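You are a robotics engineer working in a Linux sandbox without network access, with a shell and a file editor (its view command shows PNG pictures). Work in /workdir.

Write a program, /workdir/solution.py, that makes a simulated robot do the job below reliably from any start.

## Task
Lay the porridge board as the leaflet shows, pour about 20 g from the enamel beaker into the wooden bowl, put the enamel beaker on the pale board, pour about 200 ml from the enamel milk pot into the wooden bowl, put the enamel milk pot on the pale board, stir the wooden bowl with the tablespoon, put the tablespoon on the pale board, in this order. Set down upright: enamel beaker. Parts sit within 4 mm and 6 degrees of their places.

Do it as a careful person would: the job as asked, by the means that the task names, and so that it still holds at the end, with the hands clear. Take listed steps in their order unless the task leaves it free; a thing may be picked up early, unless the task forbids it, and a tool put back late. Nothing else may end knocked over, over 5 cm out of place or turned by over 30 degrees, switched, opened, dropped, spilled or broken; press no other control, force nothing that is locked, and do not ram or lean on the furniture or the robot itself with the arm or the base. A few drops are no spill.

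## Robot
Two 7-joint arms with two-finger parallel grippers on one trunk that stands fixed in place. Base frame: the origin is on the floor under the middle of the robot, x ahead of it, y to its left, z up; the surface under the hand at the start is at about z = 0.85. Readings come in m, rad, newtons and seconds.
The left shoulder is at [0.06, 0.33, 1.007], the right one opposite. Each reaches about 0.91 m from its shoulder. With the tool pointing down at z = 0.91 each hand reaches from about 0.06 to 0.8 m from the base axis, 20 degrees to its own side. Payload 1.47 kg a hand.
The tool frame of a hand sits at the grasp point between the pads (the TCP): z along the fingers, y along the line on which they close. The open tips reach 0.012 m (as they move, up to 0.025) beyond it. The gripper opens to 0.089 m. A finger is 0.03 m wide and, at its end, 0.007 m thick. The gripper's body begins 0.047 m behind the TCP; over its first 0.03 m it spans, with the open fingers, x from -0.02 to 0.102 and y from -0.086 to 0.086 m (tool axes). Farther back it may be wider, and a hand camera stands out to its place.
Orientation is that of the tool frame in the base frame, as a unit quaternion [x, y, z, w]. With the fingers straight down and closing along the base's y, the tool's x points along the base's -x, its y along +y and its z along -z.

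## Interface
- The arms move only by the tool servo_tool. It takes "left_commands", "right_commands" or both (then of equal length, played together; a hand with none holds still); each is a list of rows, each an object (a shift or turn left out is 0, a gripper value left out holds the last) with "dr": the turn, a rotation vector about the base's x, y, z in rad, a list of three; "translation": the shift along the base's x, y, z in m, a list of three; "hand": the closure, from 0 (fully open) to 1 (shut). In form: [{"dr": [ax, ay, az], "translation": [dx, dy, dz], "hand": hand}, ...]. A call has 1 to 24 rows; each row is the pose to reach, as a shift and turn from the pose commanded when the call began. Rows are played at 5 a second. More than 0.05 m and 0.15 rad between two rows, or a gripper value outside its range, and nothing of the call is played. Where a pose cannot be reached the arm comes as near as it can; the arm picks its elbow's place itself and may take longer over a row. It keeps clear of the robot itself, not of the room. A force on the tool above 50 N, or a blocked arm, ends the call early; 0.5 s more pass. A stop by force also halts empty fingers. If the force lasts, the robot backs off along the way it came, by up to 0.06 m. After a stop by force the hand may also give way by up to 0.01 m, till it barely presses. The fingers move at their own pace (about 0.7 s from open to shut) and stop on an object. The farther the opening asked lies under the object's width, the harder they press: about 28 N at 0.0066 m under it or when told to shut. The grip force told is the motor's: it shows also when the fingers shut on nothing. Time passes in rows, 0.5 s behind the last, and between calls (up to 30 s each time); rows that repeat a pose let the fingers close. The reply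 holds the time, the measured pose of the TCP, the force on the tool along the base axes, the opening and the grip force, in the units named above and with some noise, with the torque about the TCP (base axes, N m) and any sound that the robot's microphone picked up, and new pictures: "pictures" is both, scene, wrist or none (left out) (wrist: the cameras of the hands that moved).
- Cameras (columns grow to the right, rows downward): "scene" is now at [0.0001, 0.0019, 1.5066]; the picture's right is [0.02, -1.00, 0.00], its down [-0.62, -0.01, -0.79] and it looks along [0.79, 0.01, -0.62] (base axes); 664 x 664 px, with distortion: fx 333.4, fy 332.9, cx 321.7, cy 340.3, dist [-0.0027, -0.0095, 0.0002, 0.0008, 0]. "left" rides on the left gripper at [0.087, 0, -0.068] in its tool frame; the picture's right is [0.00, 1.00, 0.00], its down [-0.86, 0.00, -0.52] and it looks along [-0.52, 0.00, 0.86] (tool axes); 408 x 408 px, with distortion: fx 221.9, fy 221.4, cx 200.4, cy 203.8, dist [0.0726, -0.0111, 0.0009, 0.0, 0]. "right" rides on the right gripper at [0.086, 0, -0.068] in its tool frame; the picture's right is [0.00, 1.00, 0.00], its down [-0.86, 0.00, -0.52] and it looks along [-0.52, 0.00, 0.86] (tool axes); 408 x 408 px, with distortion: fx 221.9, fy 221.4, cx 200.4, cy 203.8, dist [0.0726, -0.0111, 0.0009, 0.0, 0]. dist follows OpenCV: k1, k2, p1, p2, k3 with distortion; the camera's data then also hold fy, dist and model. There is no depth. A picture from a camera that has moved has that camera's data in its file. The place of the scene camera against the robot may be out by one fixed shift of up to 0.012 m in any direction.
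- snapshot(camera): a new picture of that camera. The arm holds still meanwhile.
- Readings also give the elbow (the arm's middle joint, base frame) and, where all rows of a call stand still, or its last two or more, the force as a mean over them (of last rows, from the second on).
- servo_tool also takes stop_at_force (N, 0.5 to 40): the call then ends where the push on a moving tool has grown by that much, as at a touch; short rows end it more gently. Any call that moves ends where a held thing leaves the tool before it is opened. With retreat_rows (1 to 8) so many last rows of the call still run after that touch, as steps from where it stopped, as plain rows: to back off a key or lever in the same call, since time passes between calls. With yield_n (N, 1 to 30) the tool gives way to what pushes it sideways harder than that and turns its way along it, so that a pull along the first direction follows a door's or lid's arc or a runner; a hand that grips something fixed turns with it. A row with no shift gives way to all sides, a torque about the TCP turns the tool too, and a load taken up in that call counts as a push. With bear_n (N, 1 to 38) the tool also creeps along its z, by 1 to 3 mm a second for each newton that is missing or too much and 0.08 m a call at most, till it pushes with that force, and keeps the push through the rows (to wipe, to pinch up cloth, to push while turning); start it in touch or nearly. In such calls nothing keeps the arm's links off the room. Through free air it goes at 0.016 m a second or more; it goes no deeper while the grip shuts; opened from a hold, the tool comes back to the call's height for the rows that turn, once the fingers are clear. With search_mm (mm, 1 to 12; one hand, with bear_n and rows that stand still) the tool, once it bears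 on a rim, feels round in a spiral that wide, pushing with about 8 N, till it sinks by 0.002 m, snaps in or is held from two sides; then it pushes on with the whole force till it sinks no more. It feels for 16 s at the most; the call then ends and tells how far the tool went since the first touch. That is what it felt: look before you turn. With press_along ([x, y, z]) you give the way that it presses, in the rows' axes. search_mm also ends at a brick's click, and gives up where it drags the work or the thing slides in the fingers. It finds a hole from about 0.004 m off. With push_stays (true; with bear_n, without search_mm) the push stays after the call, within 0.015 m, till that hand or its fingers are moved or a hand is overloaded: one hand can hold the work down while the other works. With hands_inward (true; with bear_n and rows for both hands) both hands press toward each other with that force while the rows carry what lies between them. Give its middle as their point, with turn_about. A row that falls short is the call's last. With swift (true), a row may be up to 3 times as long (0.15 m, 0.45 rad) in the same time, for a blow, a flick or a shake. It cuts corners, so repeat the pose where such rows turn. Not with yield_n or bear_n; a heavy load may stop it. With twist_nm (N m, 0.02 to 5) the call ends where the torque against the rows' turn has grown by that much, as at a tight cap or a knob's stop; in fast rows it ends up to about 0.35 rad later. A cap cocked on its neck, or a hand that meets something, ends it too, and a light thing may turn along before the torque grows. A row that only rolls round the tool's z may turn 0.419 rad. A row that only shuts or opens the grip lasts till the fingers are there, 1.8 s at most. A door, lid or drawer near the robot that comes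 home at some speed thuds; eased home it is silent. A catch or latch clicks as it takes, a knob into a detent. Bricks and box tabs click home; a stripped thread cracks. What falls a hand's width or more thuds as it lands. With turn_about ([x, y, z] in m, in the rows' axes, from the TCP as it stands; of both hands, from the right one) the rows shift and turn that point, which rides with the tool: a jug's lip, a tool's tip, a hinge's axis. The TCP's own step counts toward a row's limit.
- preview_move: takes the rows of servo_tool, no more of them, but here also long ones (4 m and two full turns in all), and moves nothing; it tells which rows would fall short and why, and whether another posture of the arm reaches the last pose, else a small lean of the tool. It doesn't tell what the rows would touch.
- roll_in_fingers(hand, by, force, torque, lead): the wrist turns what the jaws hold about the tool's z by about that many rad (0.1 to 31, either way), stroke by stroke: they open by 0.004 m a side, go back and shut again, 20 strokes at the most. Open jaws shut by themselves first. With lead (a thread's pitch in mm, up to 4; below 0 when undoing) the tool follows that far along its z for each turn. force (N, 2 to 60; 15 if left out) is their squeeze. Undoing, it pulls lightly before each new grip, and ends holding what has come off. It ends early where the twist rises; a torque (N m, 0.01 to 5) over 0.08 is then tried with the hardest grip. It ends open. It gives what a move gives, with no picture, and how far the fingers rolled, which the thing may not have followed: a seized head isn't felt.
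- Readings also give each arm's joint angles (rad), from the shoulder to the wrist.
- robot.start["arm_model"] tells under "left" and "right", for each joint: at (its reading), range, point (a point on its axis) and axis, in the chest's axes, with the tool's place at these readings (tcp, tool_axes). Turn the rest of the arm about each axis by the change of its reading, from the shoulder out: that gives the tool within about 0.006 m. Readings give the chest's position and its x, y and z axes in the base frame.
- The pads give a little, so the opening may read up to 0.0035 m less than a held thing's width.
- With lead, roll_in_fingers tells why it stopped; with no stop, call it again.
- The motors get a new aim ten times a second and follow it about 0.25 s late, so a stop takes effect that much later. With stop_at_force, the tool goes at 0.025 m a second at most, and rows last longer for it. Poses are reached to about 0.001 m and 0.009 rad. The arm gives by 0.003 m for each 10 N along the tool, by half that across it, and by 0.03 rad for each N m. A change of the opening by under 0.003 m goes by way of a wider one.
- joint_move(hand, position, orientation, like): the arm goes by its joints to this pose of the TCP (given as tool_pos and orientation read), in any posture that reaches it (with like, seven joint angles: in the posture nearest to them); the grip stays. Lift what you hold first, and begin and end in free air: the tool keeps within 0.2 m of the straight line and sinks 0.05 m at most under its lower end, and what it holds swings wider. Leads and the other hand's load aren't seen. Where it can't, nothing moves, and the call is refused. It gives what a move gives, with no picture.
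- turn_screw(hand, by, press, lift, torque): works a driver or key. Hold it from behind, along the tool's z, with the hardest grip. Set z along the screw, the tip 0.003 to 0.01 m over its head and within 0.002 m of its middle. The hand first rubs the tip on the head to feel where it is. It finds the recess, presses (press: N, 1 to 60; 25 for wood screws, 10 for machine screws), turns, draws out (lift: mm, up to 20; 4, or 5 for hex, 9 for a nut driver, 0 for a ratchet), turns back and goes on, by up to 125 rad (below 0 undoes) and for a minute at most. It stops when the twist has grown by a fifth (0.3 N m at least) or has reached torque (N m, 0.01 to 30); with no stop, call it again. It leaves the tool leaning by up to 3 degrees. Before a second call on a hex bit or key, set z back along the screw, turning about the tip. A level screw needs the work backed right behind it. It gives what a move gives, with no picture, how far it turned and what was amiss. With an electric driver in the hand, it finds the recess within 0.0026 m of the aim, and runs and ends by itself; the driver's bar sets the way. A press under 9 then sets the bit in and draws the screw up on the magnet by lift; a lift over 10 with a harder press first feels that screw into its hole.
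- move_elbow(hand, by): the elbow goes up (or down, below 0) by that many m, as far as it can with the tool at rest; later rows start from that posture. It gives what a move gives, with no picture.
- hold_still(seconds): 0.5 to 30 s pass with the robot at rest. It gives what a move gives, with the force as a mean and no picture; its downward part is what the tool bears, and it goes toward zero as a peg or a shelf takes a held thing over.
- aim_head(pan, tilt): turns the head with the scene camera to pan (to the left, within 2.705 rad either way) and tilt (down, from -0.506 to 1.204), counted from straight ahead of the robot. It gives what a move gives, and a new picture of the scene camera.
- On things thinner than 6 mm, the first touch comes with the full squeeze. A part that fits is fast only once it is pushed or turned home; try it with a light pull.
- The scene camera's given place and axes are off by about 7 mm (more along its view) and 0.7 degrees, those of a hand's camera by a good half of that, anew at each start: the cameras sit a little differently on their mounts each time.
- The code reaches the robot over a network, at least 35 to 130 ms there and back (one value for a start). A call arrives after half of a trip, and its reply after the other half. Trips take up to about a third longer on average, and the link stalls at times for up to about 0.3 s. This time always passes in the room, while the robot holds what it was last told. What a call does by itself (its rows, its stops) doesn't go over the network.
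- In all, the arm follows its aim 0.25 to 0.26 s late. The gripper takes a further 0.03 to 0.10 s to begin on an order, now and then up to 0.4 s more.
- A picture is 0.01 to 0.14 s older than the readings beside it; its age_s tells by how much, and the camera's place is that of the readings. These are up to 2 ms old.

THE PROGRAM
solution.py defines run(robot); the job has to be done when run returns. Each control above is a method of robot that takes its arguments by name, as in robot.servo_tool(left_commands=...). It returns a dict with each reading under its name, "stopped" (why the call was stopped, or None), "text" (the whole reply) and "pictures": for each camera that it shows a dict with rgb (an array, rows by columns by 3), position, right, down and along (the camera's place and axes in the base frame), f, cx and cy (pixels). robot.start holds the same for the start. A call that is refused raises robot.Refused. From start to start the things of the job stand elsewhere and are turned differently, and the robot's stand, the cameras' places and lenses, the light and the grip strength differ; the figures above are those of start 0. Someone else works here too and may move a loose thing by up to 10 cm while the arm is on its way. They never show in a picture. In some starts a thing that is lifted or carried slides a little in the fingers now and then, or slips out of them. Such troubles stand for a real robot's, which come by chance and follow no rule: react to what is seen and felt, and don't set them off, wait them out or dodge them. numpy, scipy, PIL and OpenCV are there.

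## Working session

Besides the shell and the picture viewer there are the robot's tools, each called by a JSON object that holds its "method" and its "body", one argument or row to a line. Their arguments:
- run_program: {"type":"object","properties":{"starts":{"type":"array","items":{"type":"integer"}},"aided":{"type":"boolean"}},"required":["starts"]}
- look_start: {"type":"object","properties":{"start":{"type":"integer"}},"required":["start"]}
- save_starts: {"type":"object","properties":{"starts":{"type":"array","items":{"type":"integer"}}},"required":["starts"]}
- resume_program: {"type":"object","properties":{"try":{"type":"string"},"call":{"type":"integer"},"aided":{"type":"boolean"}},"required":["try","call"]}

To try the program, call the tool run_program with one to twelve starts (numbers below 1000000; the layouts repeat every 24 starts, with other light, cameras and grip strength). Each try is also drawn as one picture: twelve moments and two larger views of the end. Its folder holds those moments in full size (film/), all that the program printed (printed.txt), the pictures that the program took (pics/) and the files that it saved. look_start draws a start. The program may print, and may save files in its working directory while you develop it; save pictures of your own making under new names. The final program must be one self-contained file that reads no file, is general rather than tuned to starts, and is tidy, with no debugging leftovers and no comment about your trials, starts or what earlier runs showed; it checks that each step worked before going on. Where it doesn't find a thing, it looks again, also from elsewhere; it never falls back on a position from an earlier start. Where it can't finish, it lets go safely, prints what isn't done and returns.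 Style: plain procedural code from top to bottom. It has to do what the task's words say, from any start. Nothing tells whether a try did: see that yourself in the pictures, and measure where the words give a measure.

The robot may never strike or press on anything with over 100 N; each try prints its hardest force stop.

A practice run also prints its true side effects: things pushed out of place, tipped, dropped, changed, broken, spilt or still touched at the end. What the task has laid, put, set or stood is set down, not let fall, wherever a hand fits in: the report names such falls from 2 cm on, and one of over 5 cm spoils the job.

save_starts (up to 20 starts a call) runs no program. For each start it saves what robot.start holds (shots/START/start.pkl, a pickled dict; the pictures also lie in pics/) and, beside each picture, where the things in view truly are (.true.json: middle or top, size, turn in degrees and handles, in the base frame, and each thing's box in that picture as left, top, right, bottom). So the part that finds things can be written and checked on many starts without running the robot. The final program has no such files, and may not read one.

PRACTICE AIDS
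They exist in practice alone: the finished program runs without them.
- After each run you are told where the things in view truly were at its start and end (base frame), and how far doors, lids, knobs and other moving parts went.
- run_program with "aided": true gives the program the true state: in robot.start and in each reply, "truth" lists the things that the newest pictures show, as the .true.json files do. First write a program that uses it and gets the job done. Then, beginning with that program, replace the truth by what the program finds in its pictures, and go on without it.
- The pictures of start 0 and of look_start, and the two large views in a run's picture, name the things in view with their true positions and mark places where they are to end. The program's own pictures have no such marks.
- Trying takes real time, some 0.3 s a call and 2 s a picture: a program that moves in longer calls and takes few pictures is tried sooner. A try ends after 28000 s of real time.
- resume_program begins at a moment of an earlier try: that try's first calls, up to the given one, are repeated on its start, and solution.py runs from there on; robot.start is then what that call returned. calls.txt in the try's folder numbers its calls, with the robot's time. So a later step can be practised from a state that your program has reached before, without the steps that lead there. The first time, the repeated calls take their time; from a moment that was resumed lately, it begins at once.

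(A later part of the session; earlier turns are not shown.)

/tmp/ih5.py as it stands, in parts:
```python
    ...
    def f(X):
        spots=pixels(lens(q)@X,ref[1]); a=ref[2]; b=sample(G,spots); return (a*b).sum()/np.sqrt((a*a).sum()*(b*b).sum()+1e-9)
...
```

{"method": "run_program", "body": {
  "starts": [121,122,123,125,127,128,129,130,135,136,137,141]
}}

```text
start 121: the program ran to its end; ended at 2749 s after 729 calls; force stops 0; side effects: none; picture: runs/023_start121/film.png
truly, at the start (base frame, m): porridge board middle [0.503, 0.03, 0.858], turned -89.0 degrees; wooden bowl middle [0.536, 0.273, 0.882], turned -96.0 degrees; raspberry jar middle [0.726, 0.312, 0.887], turned -164.0 degrees; hazelnut jar middle [0.678, 0.051, 0.881], turned -172.0 degrees; enamel beaker middle [0.68, -0.033, 0.893], turned -67.0 degrees; pale board top [0.72, 0.235, 0.861], turned -90.0 degrees; enamel milk pot middle [0.54, -0.221, 0.9], turned 150.0 degrees; tablespoon middle [0.625, -0.368, 0.859], turned 2.0 degrees
truly, at the end (base frame, m): porridge board middle [0.503, 0.03, 0.858], turned -89.0 degrees; wooden bowl middle [0.502, 0.07, 0.889], turned -96.0 degrees; raspberry jar middle [0.548, -0.062, 0.883], turned -163.0 degrees; hazelnut jar middle [0.464, -0.063, 0.883], turned -68.0 degrees; enamel beaker middle [0.758, 0.236, 0.904], turned -71.0 degrees; pale board top [0.72, 0.235, 0.861], turned -90.0 degrees; enamel milk pot middle [0.707, 0.134, 0.911], turned 180.0 degrees; tablespoon middle [0.676, 0.277, 0.87], turned 75.0 degrees; strawberry middle [0.613, 0.572, 0.889], turned -154.0 degrees
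truly, parts that move: left hot plate heat dial turns from 210 (shut) to 0 (open) degrees: 210 at the start, 210 to 210 on the way, 210 at the end; kitchen scale tare button slides from 0 (shut) to 2 (open) mm: -0 at the start, -0 to -0 on the way, -0 at the end; right hot plate heat dial turns from 210 (shut) to 0 (open) degrees: 210 at the start, 210 to 210 on the way, 210 at the end
Done: lay the wooden bowl on the porridge board.
Done: lay the raspberry jar on the porridge board.
Done: lay the hazelnut jar on the porridge board.
Done: see that the wooden bowl is in the middle of its recess.
Poured 20.0 g from the enamel beaker.
Done: pour 20 g from the enamel beaker.
Done: put the enamel beaker on the pale board.
Poured 198 g from the enamel milk pot.
Done: pour 200 ml from the enamel milk pot.
Done: put the enamel milk pot on the pale board.
Trouble: the tablespoon could not be carried all the way.
Done: stir the wooden bowl.
Done: put the tablespoon on the pale board.
Done: check that everything is still in its place.

start 122: the program ran to its end; ended at 2870 s after 793 calls; force stops 0; side effects: none; picture: runs/023_start122/film.png
truly, at the start (base frame, m): porridge board middle [0.528, 0.002, 0.858], turned -92.0 degrees; wooden bowl middle [0.546, 0.244, 0.882], turned -91.0 degrees; raspberry jar middle [0.692, -0.014, 0.876], turned 137.0 degrees; hazelnut jar middle [0.781, 0.179, 0.887], turned 27.0 degrees; enamel beaker middle [0.654, -0.303, 0.893], turned 95.0 degrees; pale board top [0.72, 0.185, 0.861], turned -90.0 degrees; enamel milk pot middle [0.451, -0.251, 0.9], turned -153.0 degrees; tablespoon middle [0.507, -0.414, 0.859], turned 17.0 degrees
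truly, at the end (base frame, m): porridge board middle [0.528, 0.002, 0.858], turned -92.0 degrees; wooden bowl middle [0.529, 0.041, 0.889], turned -96.0 degrees; raspberry jar middle [0.566, -0.091, 0.883], turned 86.0 degrees; hazelnut jar middle [0.481, -0.089, 0.883], turned 84.0 degrees; enamel beaker middle [0.756, 0.186, 0.904], turned 94.0 degrees; pale board top [0.72, 0.185, 0.861], turned -90.0 degrees; enamel milk pot middle [0.715, 0.06, 0.911], turned -122.0 degrees; tablespoon middle [0.674, 0.248, 0.87], turned -90.0 degrees; strawberry middle [0.613, 0.522, 0.889], turned -154.0 degrees; strawberry middle [0.632, 0.549, 0.909], turned -66.0 degrees
truly, parts that move: left hot plate heat dial turns from 210 (shut) to 0 (open) degrees: 210 at the start, 210 to 210 on the way, 210 at the end; kitchen scale tare button slides from 0 (shut) to 2 (open) mm: -0 at the start, -0 to -0 on the way, -0 at the end
Done: lay the wooden bowl on the porridge board.
Trouble: the raspberry jar could not be carried all the way.
Done: lay the raspberry jar on the porridge board.
Done: lay the hazelnut jar on the porridge board.
Done: see that the wooden bowl is in the middle of its recess.
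Trouble: the enamel beaker has slid too far in the fingers.
Poured 19.7 g from the enamel beaker.
Done: pour 20 g from the enamel beaker.
Done: put the enamel beaker on the pale board.
Poured 202 g from the enamel milk pot.
Done: pour 200 ml from the enamel milk pot.
Done: put the enamel milk pot on the pale board.
Done: stir the wooden bowl.
Done: put the tablespoon on the pale board.
Done: check that everything is still in its place.

start 123: the program ran to its end; ended at 2276 s after 678 calls; force stops 0; side effects: none; picture: runs/023_start123/film.png
truly, at the start (base frame, m): porridge board middle [0.466, -0.017, 0.858], turned 85.0 degrees; wooden bowl middle [0.498, 0.254, 0.882], turned -90.0 degrees; raspberry jar middle [0.646, 0.149, 0.887], turned 119.0 degrees; hazelnut jar middle [0.682, -0.009, 0.876], turned -94.0 degrees; enamel beaker middle [0.677, -0.18, 0.893], turned -58.0 degrees; pale board top [0.715, 0.236, 0.861], turned -90.0 degrees; enamel milk pot middle [0.517, -0.245, 0.9], turned 1.0 degrees; tablespoon middle [0.564, -0.376, 0.859], turned 4.0 degrees
truly, at the end (base frame, m): porridge board middle [0.466, -0.017, 0.858], turned 85.0 degrees; wooden bowl middle [0.462, -0.057, 0.889], turned -95.0 degrees; raspberry jar middle [0.433, 0.077, 0.883], turned 96.0 degrees; hazelnut jar middle [0.517, 0.07, 0.883], turned -115.0 degrees; enamel beaker middle [0.751, 0.237, 0.904], turned -18.0 degrees; pale board top [0.715, 0.236, 0.861], turned -90.0 degrees; enamel milk pot middle [0.721, 0.15, 0.911], turned 38.0 degrees; tablespoon middle [0.669, 0.296, 0.87], turned 77.0 degrees; strawberry middle [0.613, 0.572, 0.889], turned -154.0 degrees
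truly, parts that move: left hot plate heat dial turns from 210 (shut) to 0 (open) degrees: 210 at the start, 210 to 210 on the way, 210 at the end; kitchen scale tare button slides from 0 (shut) to 2 (open) mm: -0 at the start, -0 to -0 on the way, -0 at the end
Done: lay the wooden bowl on the porridge board.
Trouble: the raspberry jar could not be carried all the way.
Done: lay the raspberry jar on the porridge board.
Done: lay the hazelnut jar on the porridge board.
Done: see that the wooden bowl is in the middle of its recess.
Poured 20.4 g from the enamel beaker.
Done: pour 20 g from the enamel beaker.
Done: put the enamel beaker on the pale board.
Poured 205 g from the enamel milk pot.
Done: pour 200 ml from the enamel milk pot.
Done: put the enamel milk pot on the pale board.
Done: stir the wooden bowl.
Done: put the tablespoon on the pale board.
Done: check that everything is still in its place.

start 125: the program ran to its end; ended at 2863 s after 728 calls; force stops 0; side effects: none; picture: runs/023_start125/film.png
truly, at the start (base frame, m): porridge board middle [0.499, 0.011, 0.858], turned -87.0 degrees; wooden bowl middle [0.514, 0.251, 0.882], turned -91.0 degrees; raspberry jar middle [0.691, -0.02, 0.874], turned 4.0 degrees; hazelnut jar middle [0.725, 0.112, 0.887], turned 149.0 degrees; enamel beaker middle [0.69, -0.203, 0.893], turned -11.0 degrees; pale board top [0.724, 0.187, 0.861], turned -91.0 degrees; enamel milk pot middle [0.508, -0.223, 0.9], turned 83.0 degrees; tablespoon middle [0.593, -0.365, 0.859], turned 168.0 degrees
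truly, at the end (base frame, m): porridge board middle [0.499, 0.011, 0.858], turned -87.0 degrees; wooden bowl middle [0.497, 0.051, 0.889], turned -88.0 degrees; raspberry jar middle [0.546, -0.079, 0.883], turned 79.0 degrees; hazelnut jar middle [0.461, -0.082, 0.883], turned 152.0 degrees; enamel beaker middle [0.761, 0.187, 0.904], turned -4.0 degrees; pale board top [0.724, 0.187, 0.861], turned -91.0 degrees; enamel milk pot middle [0.72, 0.104, 0.911], turned 118.0 degrees; tablespoon middle [0.68, 0.249, 0.87], turned 75.0 degrees; strawberry middle [0.613, 0.522, 0.889], turned -154.0 degrees; strawberry middle [0.632, 0.549, 0.909], turned -66.0 degrees
truly, parts that move: left hot plate heat dial turns from 210 (shut) to 0 (open) degrees: 210 at the start, 210 to 210 on the way, 210 at the end; kitchen scale tare button slides from 0 (shut) to 2 (open) mm: -0 at the start, -0 to -0 on the way, -0 at the end; right hot plate heat dial turns from 210 (shut) to 0 (open) degrees: 210 at the start, 210 to 210 on the way, 210 at the end
Done: lay the wooden bowl on the porridge board.
Done: lay the raspberry jar on the porridge board.
Done: lay the hazelnut jar on the porridge board.
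Done: see that the wooden bowl is in the middle of its recess.
Poured 19.6 g from the enamel beaker.
Done: pour 20 g from the enamel beaker.
Done: put the enamel beaker on the pale board.
Poured 203 g from the enamel milk pot.
Done: pour 200 ml from the enamel milk pot.
Done: put the enamel milk pot on the pale board.
Done: stir the wooden bowl.
Done: put the tablespoon on the pale board.
Done: check that everything is still in its place.

start 127: the program ran to its end; ended at 6392 s after 1016 calls; force stops 0; side effects: none; picture: runs/023_start127/film.png
truly, at the start (base frame, m): porridge board middle [0.464, 0.02, 0.858], turned -168.0 degrees; wooden bowl middle [0.549, 0.245, 0.882], turned -93.0 degrees; raspberry jar middle [0.687, 0.035, 0.876], turned -136.0 degrees; hazelnut jar middle [0.724, 0.347, 0.887], turned 117.0 degrees; enamel beaker middle [0.699, -0.183, 0.893], turned -10.0 degrees; pale board top [0.738, 0.238, 0.861], turned -91.0 degrees; enamel milk pot middle [0.475, -0.178, 0.9], turned -180.0 degrees; tablespoon middle [0.428, -0.328, 0.859], turned 28.0 degrees
truly, at the end (base frame, m): porridge board middle [0.464, 0.02, 0.858], turned -169.0 degrees; wooden bowl middle [0.503, 0.028, 0.889], turned -114.0 degrees; raspberry jar middle [0.382, -0.037, 0.883], turned -94.0 degrees; hazelnut jar middle [0.365, 0.044, 0.883], turned 131.0 degrees; enamel beaker middle [0.789, 0.233, 0.904], turned 25.0 degrees; pale board top [0.738, 0.238, 0.861], turned -91.0 degrees; enamel milk pot middle [0.725, 0.131, 0.911], turned -150.0 degrees; tablespoon middle [0.725, 0.311, 0.87], turned 59.0 degrees; strawberry middle [0.613, 0.572, 0.889], turned -154.0 degrees
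truly, parts that move: left hot plate heat dial turns from 210 (shut) to 0 (open) degrees: 210 at the start, 210 to 210 on the way, 210 at the end; kitchen scale tare button slides from 0 (shut) to 2 (open) mm: -0 at the start, -0 to -0 on the way, -0 at the end
Done: lay the wooden bowl on the porridge board.
Done: lay the raspberry jar on the porridge board.
Done: lay the hazelnut jar on the porridge board.
Done: see that the wooden bowl is in the middle of its recess.
Poured 19.6 g from the enamel beaker.
Done: pour 20 g from the enamel beaker.
Done: put the enamel beaker on the pale board.
Poured 200 g from the enamel milk pot.
Done: pour 200 ml from the enamel milk pot.
Done: put the enamel milk pot on the pale board.
Done: stir the wooden bowl.
Done: put the tablespoon on the pale board.
Done: check that everything is still in its place.

start 128: the program ran to its end; ended at 2674 s after 706 calls; force stops 0; side effects: none; picture: runs/023_start128/film.png
truly, at the start (base frame, m): porridge board middle [0.519, 0.044, 0.858], turned -89.0 degrees; wooden bowl middle [0.488, 0.306, 0.882], turned 12.0 degrees; raspberry jar middle [0.789, 0.197, 0.887], turned 61.0 degrees; hazelnut jar middle [0.601, 0.326, 0.874], turned 95.0 degrees; enamel beaker middle [0.674, -0.121, 0.893], turned -168.0 degrees; pale board top [0.72, 0.235, 0.861], turned -90.0 degrees; enamel milk pot middle [0.523, -0.207, 0.9], turned 100.0 degrees; tablespoon middle [0.506, -0.359, 0.859], turned 16.0 degrees
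truly, at the end (base frame, m): porridge board middle [0.519, 0.044, 0.858], turned -89.0 degrees; wooden bowl middle [0.517, 0.085, 0.889], turned 13.0 degrees; raspberry jar middle [0.563, -0.046, 0.883], turned 153.0 degrees; hazelnut jar middle [0.478, -0.049, 0.883], turned 104.0 degrees; enamel beaker middle [0.757, 0.233, 0.904], turned -145.0 degrees; pale board top [0.72, 0.235, 0.861], turned -90.0 degrees; enamel milk pot middle [0.714, 0.151, 0.911], turned 121.0 degrees; tablespoon middle [0.668, 0.291, 0.87], turned -98.0 degrees; strawberry middle [0.613, 0.572, 0.889], turned -154.0 degrees
truly, parts that move: left hot plate heat dial turns from 210 (shut) to 0 (open) degrees: 210 at the start, 210 to 210 on the way, 210 at the end; kitchen scale tare button slides from 0 (shut) to 2 (open) mm: -0 at the start, -0 to -0 on the way, -0 at the end
Done: lay the wooden bowl on the porridge board.
Done: lay the raspberry jar on the porridge board.
Done: lay the hazelnut jar on the porridge board.
Done: see that the wooden bowl is in the middle of its recess.
Poured 20.1 g from the enamel beaker.
Done: pour 20 g from the enamel beaker.
Done: put the enamel beaker on the pale board.
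Poured 203 g from the enamel milk pot.
Done: pour 200 ml from the enamel milk pot.
Done: put the enamel milk pot on the pale board.
Done: stir the wooden bowl.
Done: put the tablespoon on the pale board.
Done: check that everything is still in its place.

start 129: the program ran to its end; ended at 3046 s after 695 calls; force stops 0; side effects: none; picture: runs/023_start129/film.png
truly, at the start (base frame, m): porridge board middle [0.481, 0.034, 0.858], turned -98.0 degrees; wooden bowl middle [0.487, 0.294, 0.882], turned -86.0 degrees; raspberry jar middle [0.796, 0.118, 0.887], turned -174.0 degrees; hazelnut jar middle [0.716, 0.123, 0.887], turned 85.0 degrees; enamel beaker middle [0.655, -0.09, 0.893], turned 88.0 degrees; pale board top [0.727, 0.238, 0.861], turned -88.0 degrees; enamel milk pot middle [0.614, -0.229, 0.9], turned -140.0 degrees; tablespoon middle [0.576, -0.371, 0.859], turned 9.0 degrees
truly, at the end (base frame, m): porridge board middle [0.481, 0.034, 0.858], turned -98.0 degrees; wooden bowl middle [0.485, 0.074, 0.889], turned -94.0 degrees; raspberry jar middle [0.509, -0.063, 0.883], turned -123.0 degrees; hazelnut jar middle [0.425, -0.051, 0.883], turned 92.0 degrees; enamel beaker middle [0.762, 0.241, 0.904], turned 115.0 degrees; pale board top [0.727, 0.238, 0.861], turned -88.0 degrees; enamel milk pot middle [0.738, 0.12, 0.911], turned -89.0 degrees; tablespoon middle [0.681, 0.276, 0.87], turned 78.0 degrees; strawberry middle [0.613, 0.572, 0.889], turned -154.0 degrees
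truly, parts that move: left hot plate heat dial turns from 210 (shut) to 0 (open) degrees: 210 at the start, 210 to 210 on the way, 210 at the end; kitchen scale tare button slides from 0 (shut) to 2 (open) mm: -0 at the start, -0 to -0 on the way, -0 at the end
Done: lay the wooden bowl on the porridge board.
Done: lay the raspberry jar on the porridge board.
Done: lay the hazelnut jar on the porridge board.
Done: see that the wooden bowl is in the middle of its recess.
Poured 19.6 g from the enamel beaker.
Done: pour 20 g from the enamel beaker.
Done: put the enamel beaker on the pale board.
Poured 204 g from the enamel milk pot.
Done: pour 200 ml from the enamel milk pot.
Done: put the enamel milk pot on the pale board.
Done: stir the wooden bowl.
Done: put the tablespoon on the pale board.
Done: check that everything is still in its place.

start 130: the program ran to its end; ended at 3035 s after 703 calls; force stops 0; side effects: none; picture: runs/023_start130/film.png
truly, at the start (base frame, m): porridge board middle [0.53, 0.1, 0.858], turned -90.0 degrees; wooden bowl middle [0.46, 0.358, 0.882], turned -79.0 degrees; raspberry jar middle [0.736, 0.342, 0.887], turned -46.0 degrees; hazelnut jar middle [0.776, 0.224, 0.887], turned 32.0 degrees; enamel beaker middle [0.671, -0.111, 0.893], turned -56.0 degrees; pale board top [0.72, 0.285, 0.861], turned -90.0 degrees; enamel milk pot middle [0.533, -0.138, 0.9], turned 115.0 degrees; tablespoon middle [0.523, -0.285, 0.859], turned -173.0 degrees; trivet middle [0.605, -0.475, 0.859], turned -86.0 degrees; kitchen scale tare button middle [0.501, -0.75, 0.869], slid to -0.0 (shut 0.0, open 0.002); kitchen scale middle [0.59, -0.7, 0.859], turned -93.0 degrees
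truly, at the end (base frame, m): porridge board middle [0.528, 0.099, 0.858], turned -91.0 degrees; wooden bowl middle [0.529, 0.139, 0.889], turned -78.0 degrees; raspberry jar middle [0.57, 0.007, 0.883], turned -77.0 degrees; hazelnut jar middle [0.484, 0.008, 0.883], turned 91.0 degrees; enamel beaker middle [0.759, 0.28, 0.904], turned -32.0 degrees; pale board top [0.72, 0.285, 0.861], turned -90.0 degrees; enamel milk pot middle [0.717, 0.197, 0.911], turned 119.0 degrees; tablespoon middle [0.668, 0.339, 0.87], turned -97.0 degrees; trivet middle [0.605, -0.475, 0.859], turned -86.0 degrees
truly, parts that move: kitchen scale tare button slides from 0 (shut) to 2 (open) mm: -0 at the start, -0 to -0 on the way, -0 at the end; left hot plate heat dial turns from 210 (shut) to 0 (open) degrees: 210 at the start, 210 to 210 on the way, 210 at the end; right hot plate heat dial turns from 210 (shut) to 0 (open) degrees: 210 at the start, 210 to 210 on the way, 210 at the end
Done: lay the wooden bowl on the porridge board.
Done: lay the raspberry jar on the porridge board.
Done: lay the hazelnut jar on the porridge board.
Done: see that the wooden bowl is in the middle of its recess.
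Poured 20.4 g from the enamel beaker.
Done: pour 20 g from the enamel beaker.
Done: put the enamel beaker on the pale board.
Poured 207 g from the enamel milk pot.
Done: pour 200 ml from the enamel milk pot.
Done: put the enamel milk pot on the pale board.
Done: stir the wooden bowl.
Done: put the tablespoon on the pale board.
Done: check that everything is still in its place.

start 135: the program ran to its end; ended at 2386 s after 608 calls; force stops 0; side effects: none; picture: runs/023_start135/film.png
truly, at the start (base frame, m): porridge board middle [0.466, 0.086, 0.858], turned -91.0 degrees; wooden bowl middle [0.512, 0.349, 0.882], turned -105.0 degrees; raspberry jar middle [0.774, 0.245, 0.887], turned -129.0 degrees; hazelnut jar middle [0.679, 0.168, 0.887], turned -74.0 degrees; enamel beaker middle [0.651, -0.156, 0.893], turned 21.0 degrees; pale board top [0.718, 0.295, 0.861], turned -91.0 degrees; enamel milk pot middle [0.495, -0.173, 0.9], turned -10.0 degrees; tablespoon middle [0.622, -0.286, 0.859], turned -2.0 degrees
truly, at the end (base frame, m): porridge board middle [0.47, 0.086, 0.858], turned -93.0 degrees; wooden bowl middle [0.472, 0.125, 0.889], turned -106.0 degrees; raspberry jar middle [0.506, -0.009, 0.883], turned -176.0 degrees; hazelnut jar middle [0.422, -0.004, 0.883], turned -47.0 degrees; enamel beaker middle [0.756, 0.293, 0.904], turned 76.0 degrees; pale board top [0.718, 0.295, 0.861], turned -91.0 degrees; enamel milk pot middle [0.721, 0.177, 0.911], turned -91.0 degrees; tablespoon middle [0.672, 0.347, 0.87], turned -91.0 degrees; trivet middle [0.605, -0.475, 0.859], turned -86.0 degrees
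truly, parts that move: left hot plate heat dial turns from 210 (shut) to 0 (open) degrees: 210 at the start, 210 to 210 on the way, 210 at the end; right hot plate heat dial turns from 210 (shut) to 0 (open) degrees: 210 at the start, 210 to 210 on the way, 210 at the end
Done: lay the wooden bowl on the porridge board.
Done: lay the raspberry jar on the porridge board.
Done: lay the hazelnut jar on the porridge board.
Done: see that the wooden bowl is in the middle of its recess.
Poured 20.1 g from the enamel beaker.
Done: pour 20 g from the enamel beaker.
Done: put the enamel beaker on the pale board.
Poured 197 g from the enamel milk pot.
Done: pour 200 ml from the enamel milk pot.
Done: put the enamel milk pot on the pale board.
Done: stir the wooden bowl.
Done: put the tablespoon on the pale board.
Done: check that everything is still in its place.

start 136: the program ran to its end; ended at 2521 s after 634 calls; force stops 0; side effects: none; picture: runs/023_start136/film.png
truly, at the start (base frame, m): porridge board middle [0.507, 0.154, 0.858], turned -90.0 degrees; wooden bowl middle [0.5, 0.407, 0.882], turned -75.0 degrees; raspberry jar middle [0.771, 0.225, 0.887], turned -1.0 degrees; hazelnut jar middle [0.678, 0.337, 0.887], turned 133.0 degrees; enamel beaker middle [0.69, 0.092, 0.893], turned -171.0 degrees; pale board top [0.72, 0.335, 0.861], turned -90.0 degrees; enamel milk pot middle [0.526, -0.127, 0.9], turned -121.0 degrees; tablespoon middle [0.689, -0.21, 0.859], turned 81.0 degrees
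truly, at the end (base frame, m): porridge board middle [0.507, 0.154, 0.858], turned -90.0 degrees; wooden bowl middle [0.508, 0.194, 0.889], turned -72.0 degrees; raspberry jar middle [0.549, 0.061, 0.883], turned 103.0 degrees; hazelnut jar middle [0.465, 0.061, 0.883], turned 131.0 degrees; enamel beaker middle [0.756, 0.337, 0.904], turned 161.0 degrees; pale board top [0.72, 0.335, 0.861], turned -90.0 degrees; enamel milk pot middle [0.722, 0.228, 0.911], turned -84.0 degrees; tablespoon middle [0.685, 0.395, 0.87], turned -104.0 degrees; trivet middle [0.605, -0.425, 0.859], turned -86.0 degrees
truly, parts that move: left hot plate heat dial turns from 210 (shut) to 0 (open) degrees: 210 at the start, 210 to 210 on the way, 210 at the end; right hot plate heat dial turns from 210 (shut) to 0 (open) degrees: 210 at the start, 210 to 210 on the way, 210 at the end; kitchen scale tare button slides from 0 (shut) to 2 (open) mm: -0 at the start, -0 to -0 on the way, -0 at the end
Done: lay the wooden bowl on the porridge board.
Done: lay the raspberry jar on the porridge board.
Done: lay the hazelnut jar on the porridge board.
Done: see that the wooden bowl is in the middle of its recess.
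Poured 19.7 g from the enamel beaker.
Done: pour 20 g from the enamel beaker.
Done: put the enamel beaker on the pale board.
Poured 208 g from the enamel milk pot.
Done: pour 200 ml from the enamel milk pot.
Done: put the enamel milk pot on the pale board.
Done: stir the wooden bowl.
Done: put the tablespoon on the pale board.
Done: check that everything is still in its place.

start 137: the program ran to its end; ended at 3014 s after 643 calls; force stops 0; side effects: none; picture: runs/023_start137/film.png
truly, at the start (base frame, m): porridge board middle [0.53, 0.05, 0.858], turned -90.0 degrees; wooden bowl middle [0.488, 0.321, 0.882], turned -89.0 degrees; raspberry jar middle [0.653, 0.302, 0.887], turned 162.0 degrees; hazelnut jar middle [0.732, 0.293, 0.887], turned 29.0 degrees; enamel beaker middle [0.657, -0.195, 0.893], turned 54.0 degrees; pale board top [0.72, 0.235, 0.861], turned -90.0 degrees; enamel milk pot middle [0.501, -0.248, 0.9], turned 175.0 degrees; tablespoon middle [0.568, -0.372, 0.859], turned 5.0 degrees
truly, at the end (base frame, m): porridge board middle [0.53, 0.05, 0.858], turned -90.0 degrees; wooden bowl middle [0.529, 0.09, 0.889], turned -89.0 degrees; raspberry jar middle [0.572, -0.042, 0.883], turned 132.0 degrees; hazelnut jar middle [0.487, -0.043, 0.883], turned 28.0 degrees; enamel beaker middle [0.755, 0.239, 0.904], turned 86.0 degrees; pale board top [0.72, 0.235, 0.861], turned -90.0 degrees; enamel milk pot middle [0.717, 0.123, 0.911], turned -116.0 degrees; tablespoon middle [0.674, 0.288, 0.87], turned 75.0 degrees; strawberry middle [0.613, 0.572, 0.889], turned -154.0 degrees
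truly, parts that move: left hot plate heat dial turns from 210 (shut) to 0 (open) degrees: 210 at the start, 210 to 210 on the way, 210 at the end; kitchen scale tare button slides from 0 (shut) to 2 (open) mm: -0 at the start, -0 to -0 on the way, -0 at the end
Done: lay the wooden bowl on the porridge board.
Done: lay the raspberry jar on the porridge board.
Done: lay the hazelnut jar on the porridge board.
Done: see that the wooden bowl is in the middle of its recess.
Poured 20.5 g from the enamel beaker.
Done: pour 20 g from the enamel beaker.
Done: put the enamel beaker on the pale board.
Poured 199 g from the enamel milk pot.
Done: pour 200 ml from the enamel milk pot.
Done: put the enamel milk pot on the pale board.
Done: stir the wooden bowl.
Done: put the tablespoon on the pale board.
Done: check that everything is still in its place.

start 141: the program ran to its end; ended at 3111 s after 794 calls; force stops 0; side effects: tablespoon was dropped, not set down; picture: runs/023_start141/film.png
truly, at the start (base frame, m): porridge board middle [0.53, 0.15, 0.858], turned -90.0 degrees; wooden bowl middle [0.469, 0.394, 0.882], turned -92.0 degrees; raspberry jar middle [0.697, 0.446, 0.887], turned -40.0 degrees; hazelnut jar middle [0.686, 0.102, 0.876], turned -58.0 degrees; enamel beaker middle [0.694, -0.073, 0.893], turned 101.0 degrees; pale board top [0.72, 0.335, 0.861], turned -90.0 degrees; enamel milk pot middle [0.52, -0.065, 0.9], turned 90.0 degrees; tablespoon middle [0.572, -0.205, 0.859], turned -13.0 degrees; trivet middle [0.605, -0.425, 0.859], turned -86.0 degrees; kitchen scale tare button middle [0.501, -0.701, 0.869], slid to -0.0 (shut 0.0, open 0.002); kitchen scale middle [0.59, -0.65, 0.859], turned -93.0 degrees
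truly, at the end (base frame, m): porridge board middle [0.53, 0.15, 0.858], turned -90.0 degrees; wooden bowl middle [0.528, 0.19, 0.889], turned -91.0 degrees; raspberry jar middle [0.571, 0.057, 0.883], turned -40.0 degrees; hazelnut jar middle [0.488, 0.058, 0.883], turned -74.0 degrees; enamel beaker middle [0.756, 0.334, 0.904], turned 107.0 degrees; pale board top [0.72, 0.335, 0.861], turned -90.0 degrees; enamel milk pot middle [0.715, 0.252, 0.911], turned 120.0 degrees; tablespoon middle [0.679, 0.397, 0.87], turned -92.0 degrees; trivet middle [0.605, -0.425, 0.859], turned -86.0 degrees
truly, parts that move: kitchen scale tare button slides from 0 (shut) to 2 (open) mm: -0 at the start, -0 to -0 on the way, -0 at the end; left hot plate heat dial turns from 210 (shut) to 0 (open) degrees: 210 at the start, 210 to 210 on the way, 210 at the end; right hot plate heat dial turns from 210 (shut) to 0 (open) degrees: 210 at the start, 210 to 210 on the way, 210 at the end
Done: lay the wooden bowl on the porridge board.
Done: lay the raspberry jar on the porridge board.
Done: lay the hazelnut jar on the porridge board.
Done: see that the wooden bowl is in the middle of its recess.
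Poured 19.6 g from the enamel beaker.
Done: pour 20 g from the enamel beaker.
Done: put the enamel beaker on the pale board.
Poured 202 g from the enamel milk pot.
Done: pour 200 ml from the enamel milk pot.
Done: put the enamel milk pot on the pale board.
Done: stir the wooden bowl.
Trouble: the tablespoon could not be carried all the way.
Done: put the tablespoon on the pale board.
Done: check that everything is still in its place.
```

```bash
cd /workdir && cat > /tmp/c23.py <<'E'
import numpy as np
D={121:((.503,.03,-89),(.502,.07),(.548,-.062),(.464,-.063),(.72,.235,-90),(.758,.236),(.707,.134,180),(.676,.277,75)),
122:((.528,.002,-92),(.529,.041),(.566,-.091),(.481,-.089),(.72,.185,-90),(.756,.186),(.715,.06,-122),(.674,.248,-90)),
123:((.466,-.017,85),(.462,-.057),(.433,.077),(.517,.07),(.715,.236,-90),(.751,.237),(.721,.15,38),(.669,.296,77)),
125:((.499,.011,-87),(.497,.051),(.546,-.079),(.461,-.082),(.724,.187,-91),(.761,.187),(.72,.104,118),(.68,.249,75)),
127:((.464,.02,-169),(.503,.028),(.382,-.037),(.365,.044),(.738,.238,-91),(.789,.233),(.725,.131,-150),(.725,.311,59)),
128:((.519,.044,-89),(.517,.085),(.563,-.046),(.478,-.049),(.72,.235,-90),(.757,.233),(.714,.151,121),(.668,.291,-98)),
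129:((.481,.034,-98),(.485,.074),(.509,-.063),(.425,-.051),(.727,.238,-88),(.762,.241),(.738,.12,-89),(.681,.276,78)),
130:((.528,.099,-91),(.529,.139),(.57,.007),(.484,.008),(.72,.285,-90),(.759,.28),(.717,.197,119),(.668,.339,-97)),
135:((.47,.086,-93),(.472,.125),(.506,-.009),(.422,-.004),(.718,.295,-91),(.756,.293),(.721,.177,-91),(.672,.347,-91)),
136:((.507,.154,-90),(.508,.194),(.549,.061),(.465,.061),(.72,.335,-90),(.756,.337),(.722,.228,-84),(.685,.395,-104)),
137:((.53,.05,-90),(.529,.09),(.572,-.042),(.487,-.043),(.72,.235,-90),(.755,.239),(.717,.123,-116),(.674,.288,75)),
141:((.53,.15,-90),(.528,.19),(.571,.057),(.488,.058),(.72,.335,-90),(.756,.334),(.715,.252,120),(.679,.397,-92))}
def loc(b,p):
    a=np.radians(b[2]); d=np.array(p[:2])-b[:2]; return np.array([d@(np.cos(a),np.sin(a)),d@(-np.sin(a),np.cos(a))])
u=lambda a:np.array([np.cos(np.radians(a)),np.sin(np.radians(a))])
for k,(b,bo,r,h,pa,be,po,sp) in D.items():
    edge=lambda p,rad: round(1000*((np.array([.16,.075])-abs(loc(pa,p))).min()-rad))
    print(k,[round(1000*float(np.linalg.norm(loc(b,p)-t)),1) for p,t in ((bo,(-.04,0)),(r,(.092,.042)),(h,(.092,-.042)))],'edge mm: beaker',edge(be,.023),'pot',edge(np.array(po[:2])-.02*u(po[2]),.046),'spoon ends',edge(np.array(sp[:2])-.099*u(sp[2]),0),edge(np.array(sp[:2])+.099*u(sp[2]),0))
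E
python /tmp/c23.py; for k in 121 122 127 141; do echo $k $(grep -c hold_still runs/023_start$k/calls.txt) $(grep -c snapshot runs/023_start$k/calls.txt); done; awk '{print $4}' runs/023_start127/calls.txt | uniq -c | awk '$2=="hold_still"{printf "%s ",$1}'; echo; awk '{print $4}' runs/023_start121/calls.txt | uniq -c | awk '$2=="hold_still"{printf "%s ",$1}'
```

```text
121 [0.3, 1.6, 1.4] edge mm: beaker 14 pot 13 spoon ends 5 22
122 [1.1, 0.9, 1.9] edge mm: beaker 16 pot 6 spoon ends -2 29
123 [0.5, 1.5, 1.5] edge mm: beaker 16 pot 16 spoon ends 7 4
125 [0.1, 0.4, 1.4] edge mm: beaker 15 pot 13 spoon ends 6 3
127 [0.5, 1.8, 0.8] edge mm: beaker 1 pot 17 spoon ends 11 2
128 [1.6, 1.3, 0.7] edge mm: beaker 15 pot 13 spoon ends 6 9
129 [1.6, 0.8, 1.6] edge mm: beaker 17 pot 16 spoon ends 6 24
130 [0.3, 1.8, 0.5] edge mm: beaker 13 pot 9 spoon ends 8 11
135 [0.9, 1.5, 1.3] edge mm: beaker 14 pot 16 spoon ends 10 28
136 [1.0, 1.0, 1.0] edge mm: beaker 16 pot 27 spoon ends 4 16
137 [1.0, 0.0, 1.4] edge mm: beaker 17 pot 20 spoon ends 3 11
141 [2.0, 1.4, 0.0] edge mm: beaker 16 pot 14 spoon ends -1 31
121 68 201
122 70 226
127 178 267
141 75 221
24 1 1 1 1 1 10 6 2 1 1 3 2 2 1 1 2 2 2 1 2 1 1 2 1 2 1 1 4 1 2 2 2 1 2 1 1 1 1 1 2 1 2 1 1 1 2 1 2 1 3 1 1 1 1 1 1 1 1 1 1 2 1 1 2 1 2 1 1 2 1 1 1 1 4 1 1 1 1 1 1 1 1 1 1 1 1 2 1 1 1 1 1 1 1 1 1 2 3 1 2 1 2 1 
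24 2 2 1 5 2 5 1 2 1 1 1 1 1 2 3 2 2 3 1 2 1 2 1 
```

View /workdir/runs/023_start127/film.png

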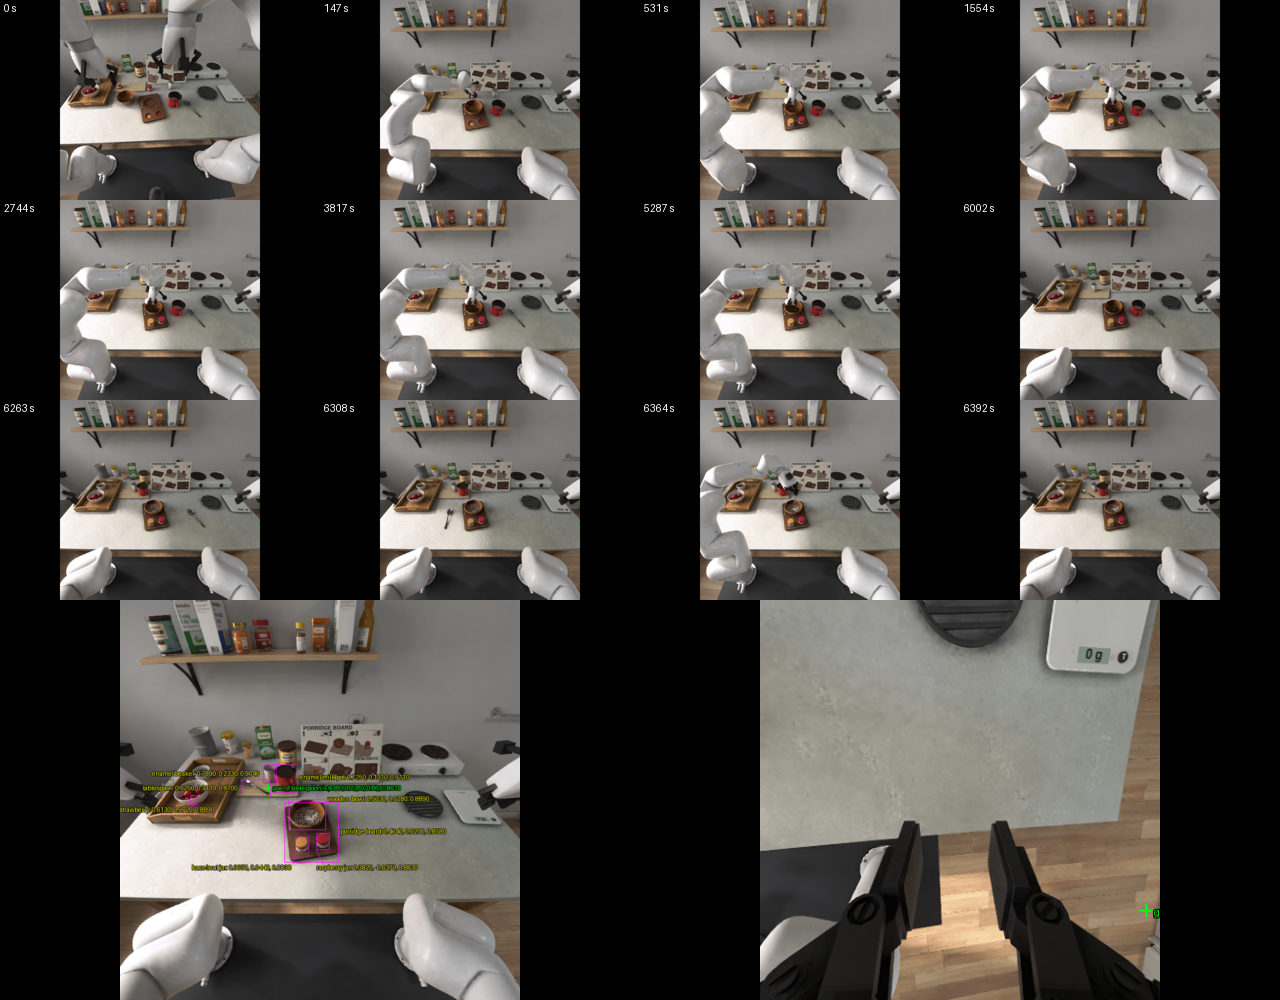

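```bash
cd /workdir && ls runs/023_start127/pics | head -8; ls runs/023_start127/pics | wc -l; cat > /tmp/v6.py <<'E'
import cv2,glob,numpy as np
A=[];B=[]
for k in (121,122,123,125,127,128,129,130,135,136,137,141):
    run=f'runs/023_start{k}'; L=[l.split() for l in open(run+'/calls.txt') if l[0].isdigit()]
    files=sorted(glob.glob(run+'/pics/*.png'),key=lambda f:int(f.split('/')[-1].split('_')[0]))
    snaps=[i for i,l in enumerate(L) if l[3]=='snapshot']; files=files[-len(snaps):]
    holds=[i for i,l in enumerate(L) if l[3]=='hold_still']
    gaps=[j for j in range(len(holds)-1) if any(l[3]=='joint_move' for l in L[holds[j]:holds[j+1]])]
    last=holds[gaps[-2]]; jm=next(i for i in range(last,len(L)) if L[i][3]=='preview_move')
    j=max(n for n,i in enumerate(snaps) if i<jm)-1
    def tile(f):
        im=cv2.resize(cv2.imread(f),(380,380)); cv2.putText(im,f"{k} {f.split('/')[-1][:-4]}",(4,18),0,0.55,(0,255,255),2); return im
    A.append(tile(files[j])); B.append(tile([f for f in files if 'scene' not in f][-3]))
for n,S in (('a',A),('b',B)): cv2.imwrite(f'/tmp/bowls_{n}.png',np.vstack([np.hstack(S[i:i+4]) for i in (0,4,8)]))
E
python /tmp/v6.py
```

```text
000_left.json
000_left.png
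000_right.json
000_right.png
000_scene.json
000_scene.png
004_scene.json
004_scene.png
542
```

View /tmp/bowls_a.png

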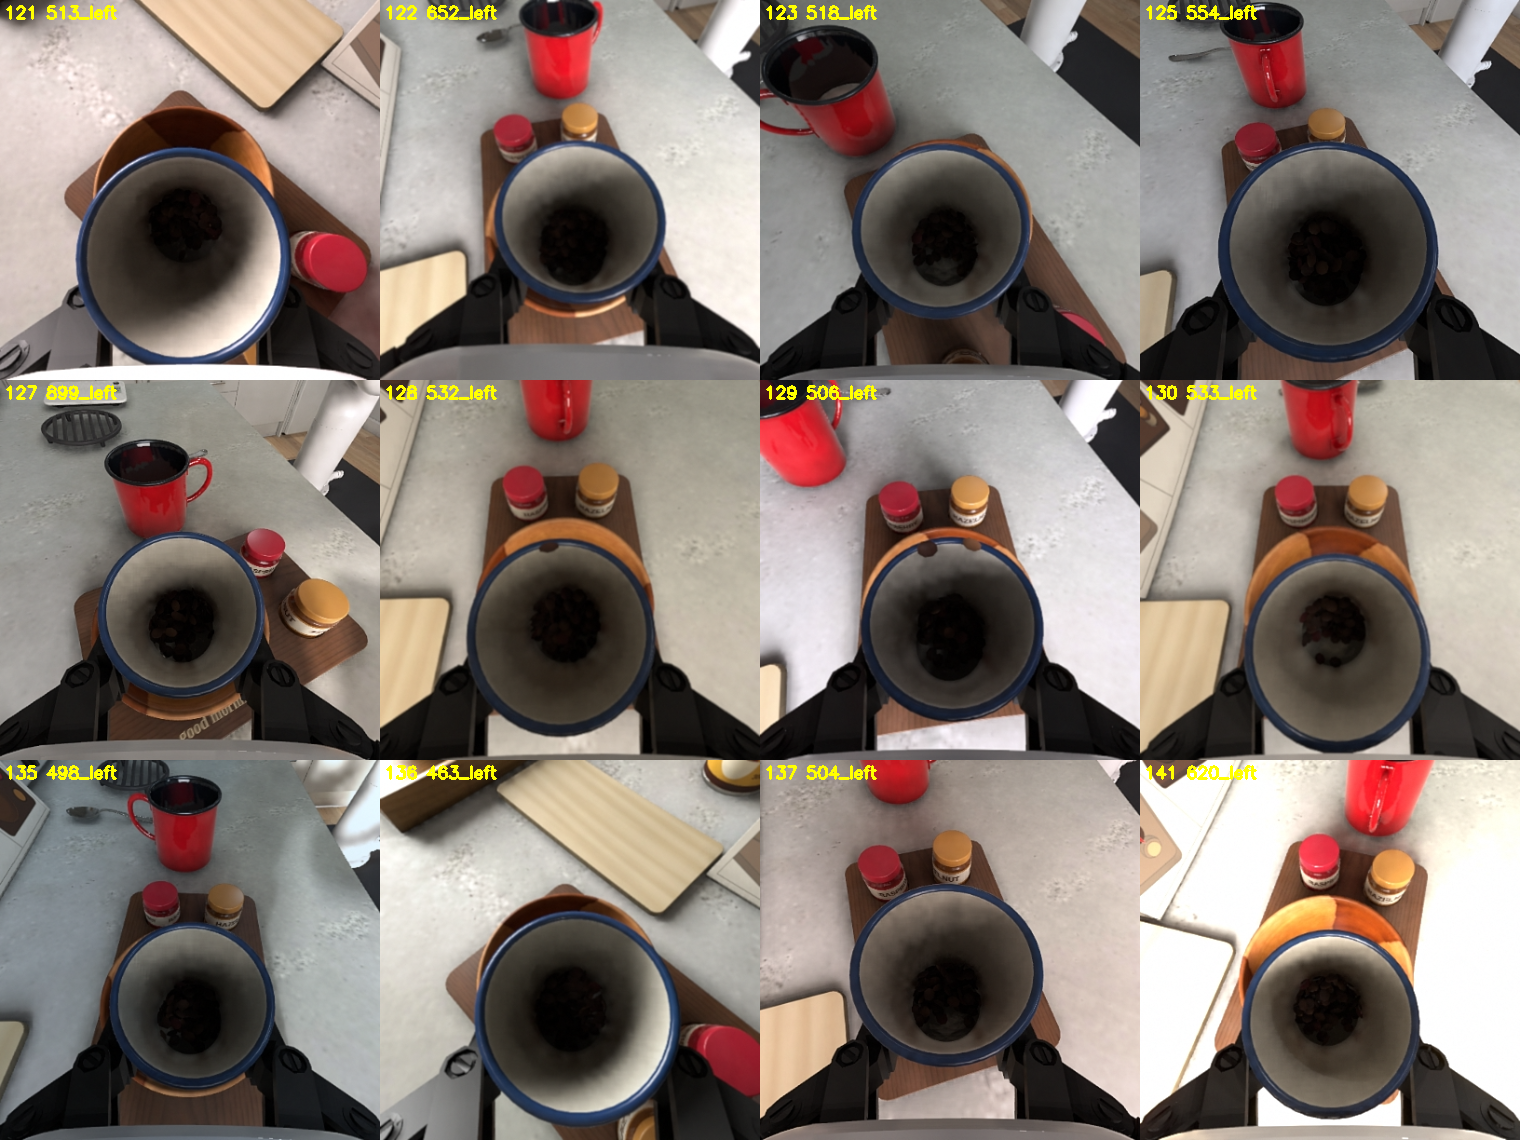

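View /tmp/bowls_b.png

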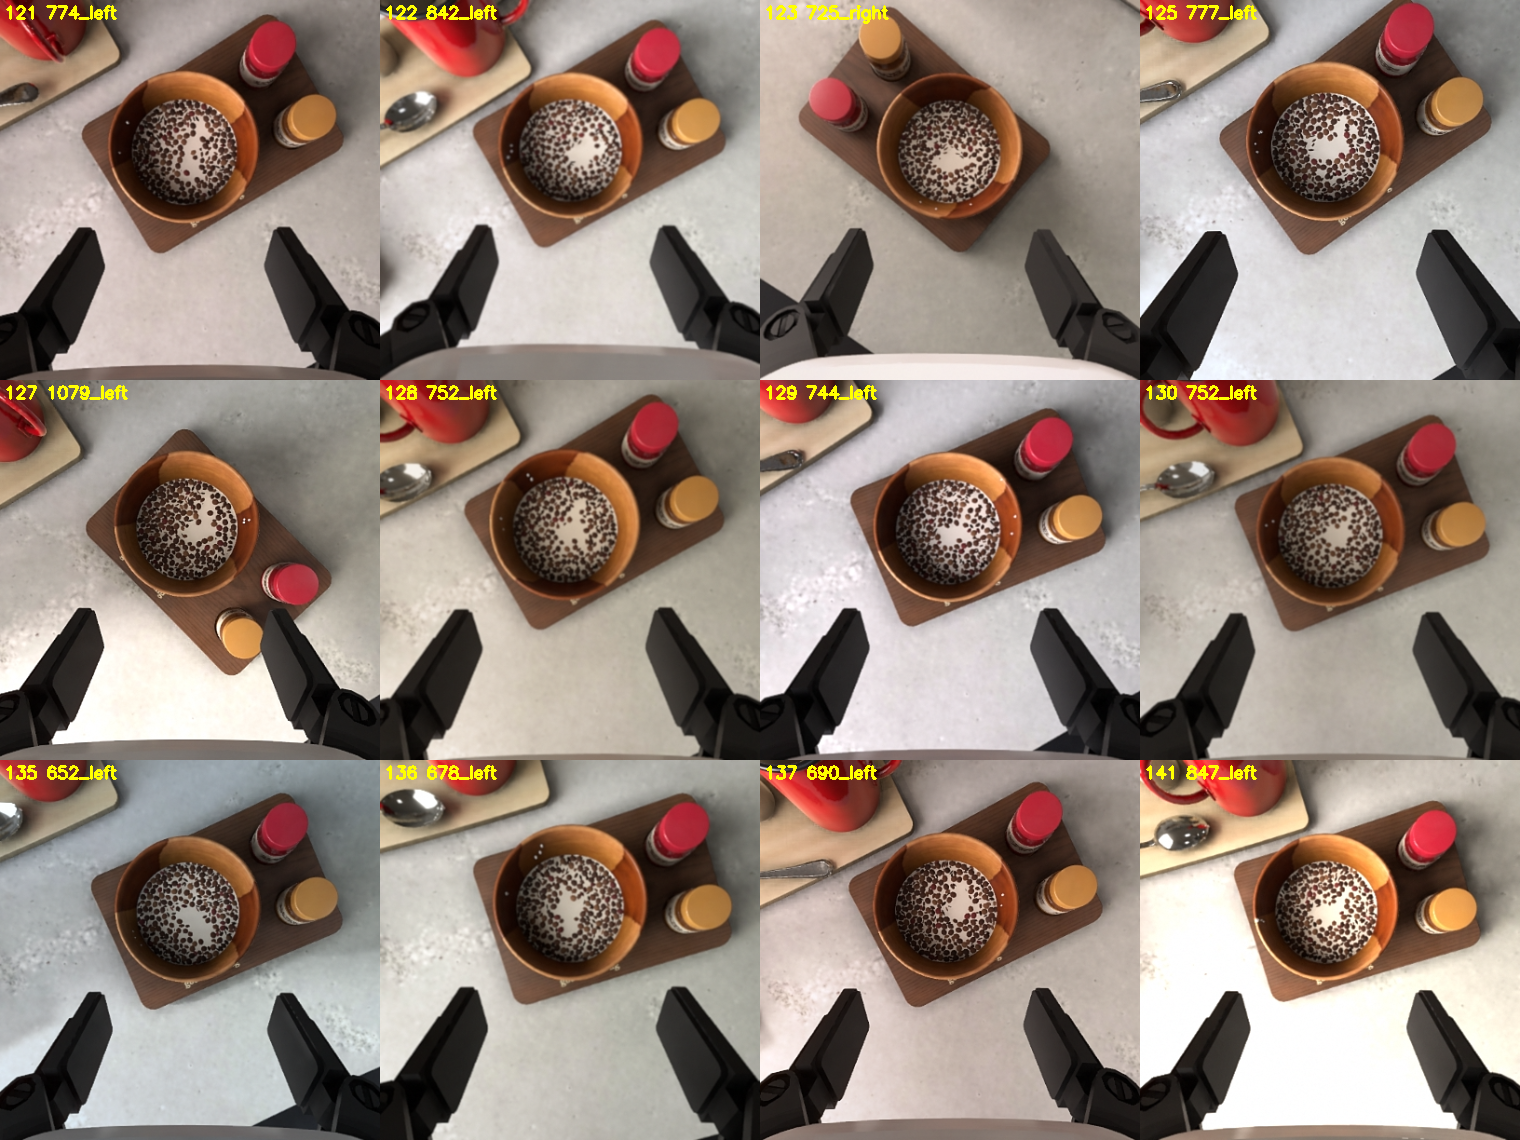

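```bash
cd /workdir && cat /tmp/v5.py; grep -v preview runs/023_start141/calls.txt | awk '$1>690' | awk '{printf "%s:%s:%s ",$1,$2,substr($4,1,5)}'; echo; ls runs/023_start141/pics | grep png | sort -n | tail -42 | tr '\n' ' '; echo; ls runs/023_start127/pics | grep png | sort -n | sed -n '70,215p' | tr '\n' ' ' | sed 's/_left.png//g'
```

```text
import sys,cv2,numpy as np,glob
run=sys.argv[1]; ids=sys.argv[2].split(','); cols=int(sys.argv[3]) if len(sys.argv)>3 else 4; size=int(sys.argv[4]) if len(sys.argv)>4 else 380
ims=[]
for i in ids:
    f=glob.glob(f'/workdir/runs/{run}/pics/{int(i):03d}_*.png')[0]; im=cv2.imread(f)
    if 'scene' in f: im=im[190:470,150:430]
    im=cv2.resize(im,(size,size),interpolation=cv2.INTER_CUBIC); cv2.putText(im,f.split('/')[-1],(4,14),0,0.5,(0,255,255),1); ims.append(im)
while len(ims)%cols: ims.append(np.zeros_like(ims[0]))
cv2.imwrite('/tmp/m0.png',np.vstack([np.hstack(ims[i:i+cols]) for i in range(0,len(ims),cols)]))
691:2988.0:servo 693:2989.7:servo 694:2992.3:joint 695:2992.4:snaps 698:2999.0:servo 699:2999.1:snaps 701:3001.4:servo 702:3001.6:snaps 704:3004.7:servo 705:3004.8:snaps 707:3008.6:servo 708:3008.7:snaps 709:3009.8:servo 710:3010.6:servo 711:3012.7:servo 712:3013.9:servo 713:3014.1:snaps 714:3015.2:servo 715:3015.4:snaps 716:3015.6:snaps 718:3021.6:servo 719:3021.8:snaps 720:3022.2:snaps 721:3023.7:servo 722:3025.2:servo 723:3027.1:servo 725:3030.7:servo 726:3030.8:snaps 728:3032.9:servo 729:3033.1:snaps 731:3036.2:servo 732:3036.4:snaps 734:3039.4:servo 735:3041.3:joint 736:3041.4:snaps 739:3046.1:servo 740:3046.2:snaps 742:3048.4:servo 743:3048.5:snaps 745:3051.6:servo 746:3051.8:snaps 748:3059.3:servo 749:3059.5:snaps 751:3063.2:servo 752:3063.4:snaps 754:3065.6:servo 755:3065.7:snaps 757:3068.8:servo 758:3069.0:snaps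 760:3076.6:servo 761:3076.8:snaps 762:3078.2:servo 763:3079.0:servo 764:3081.1:servo 765:3082.5:servo 766:3082.7:snaps 767:3083.7:servo 768:3083.9:snaps 769:3084.1:snaps 771:3086.2:servo 772:3086.3:snaps 773:3086.5:snaps 774:3088.7:servo 775:3089.6:servo 776:3092.4:servo 777:3093.9:servo 778:3095.8:servo 780:3099.4:servo 781:3099.6:snaps 783:3101.7:servo 784:3101.9:snaps 786:3104.0:servo 787:3104.2:snaps 789:3106.7:servo 790:3106.8:snaps 792:3109.0:servo 793:3110.8:joint 794:3110.9:snaps 
730_scene.png 734_left.png 736_left.png 738_left.png 740_left.png 743_left.png 744_scene.png 745_scene.png 748_left.png 749_scene.png 758_scene.png 762_left.png 765_left.png 768_left.png 771_left.png 776_left.png 778_left.png 779_scene.png 782_left.png 783_scene.png 789_left.png 792_left.png 795_left.png 799_scene.png 803_left.png 806_left.png 809_left.png 812_left.png 815_left.png 818_left.png 821_left.png 824_left.png 829_left.png 831_left.png 832_scene.png 835_left.png 836_scene.png 844_left.png 847_left.png 850_left.png 853_left.png 857_scene.png 
244 248_scene.png 249_scene.png 253 256 259 267 273 275 276_scene.png 279 280_scene.png 282 326 329 332 335 338 341 344 347 350 353 356 359 362 365 369 372 375 378 381 384 387 390 393 396 401 405 408 413 417 420 423 426 429 434 437 453 464 467 473 477 482 488 494 499 504 508 513 519 524 527 532 537 541 546 551 555 558 564 568 572 575 583 587 593 598 603 608 613 617 621 626 630 634 639 643 649 652 656 660 664 670 674 679 683 686 693 697 701 705 709 713 718 722 726 730 733 737 742 747 751 756 760 765 770 774 779 783 787 791 795 803 807 811 815 819 824 828 832 836 840 844 848 852 858 862 866 870 874 878 882 886 891 895 
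```

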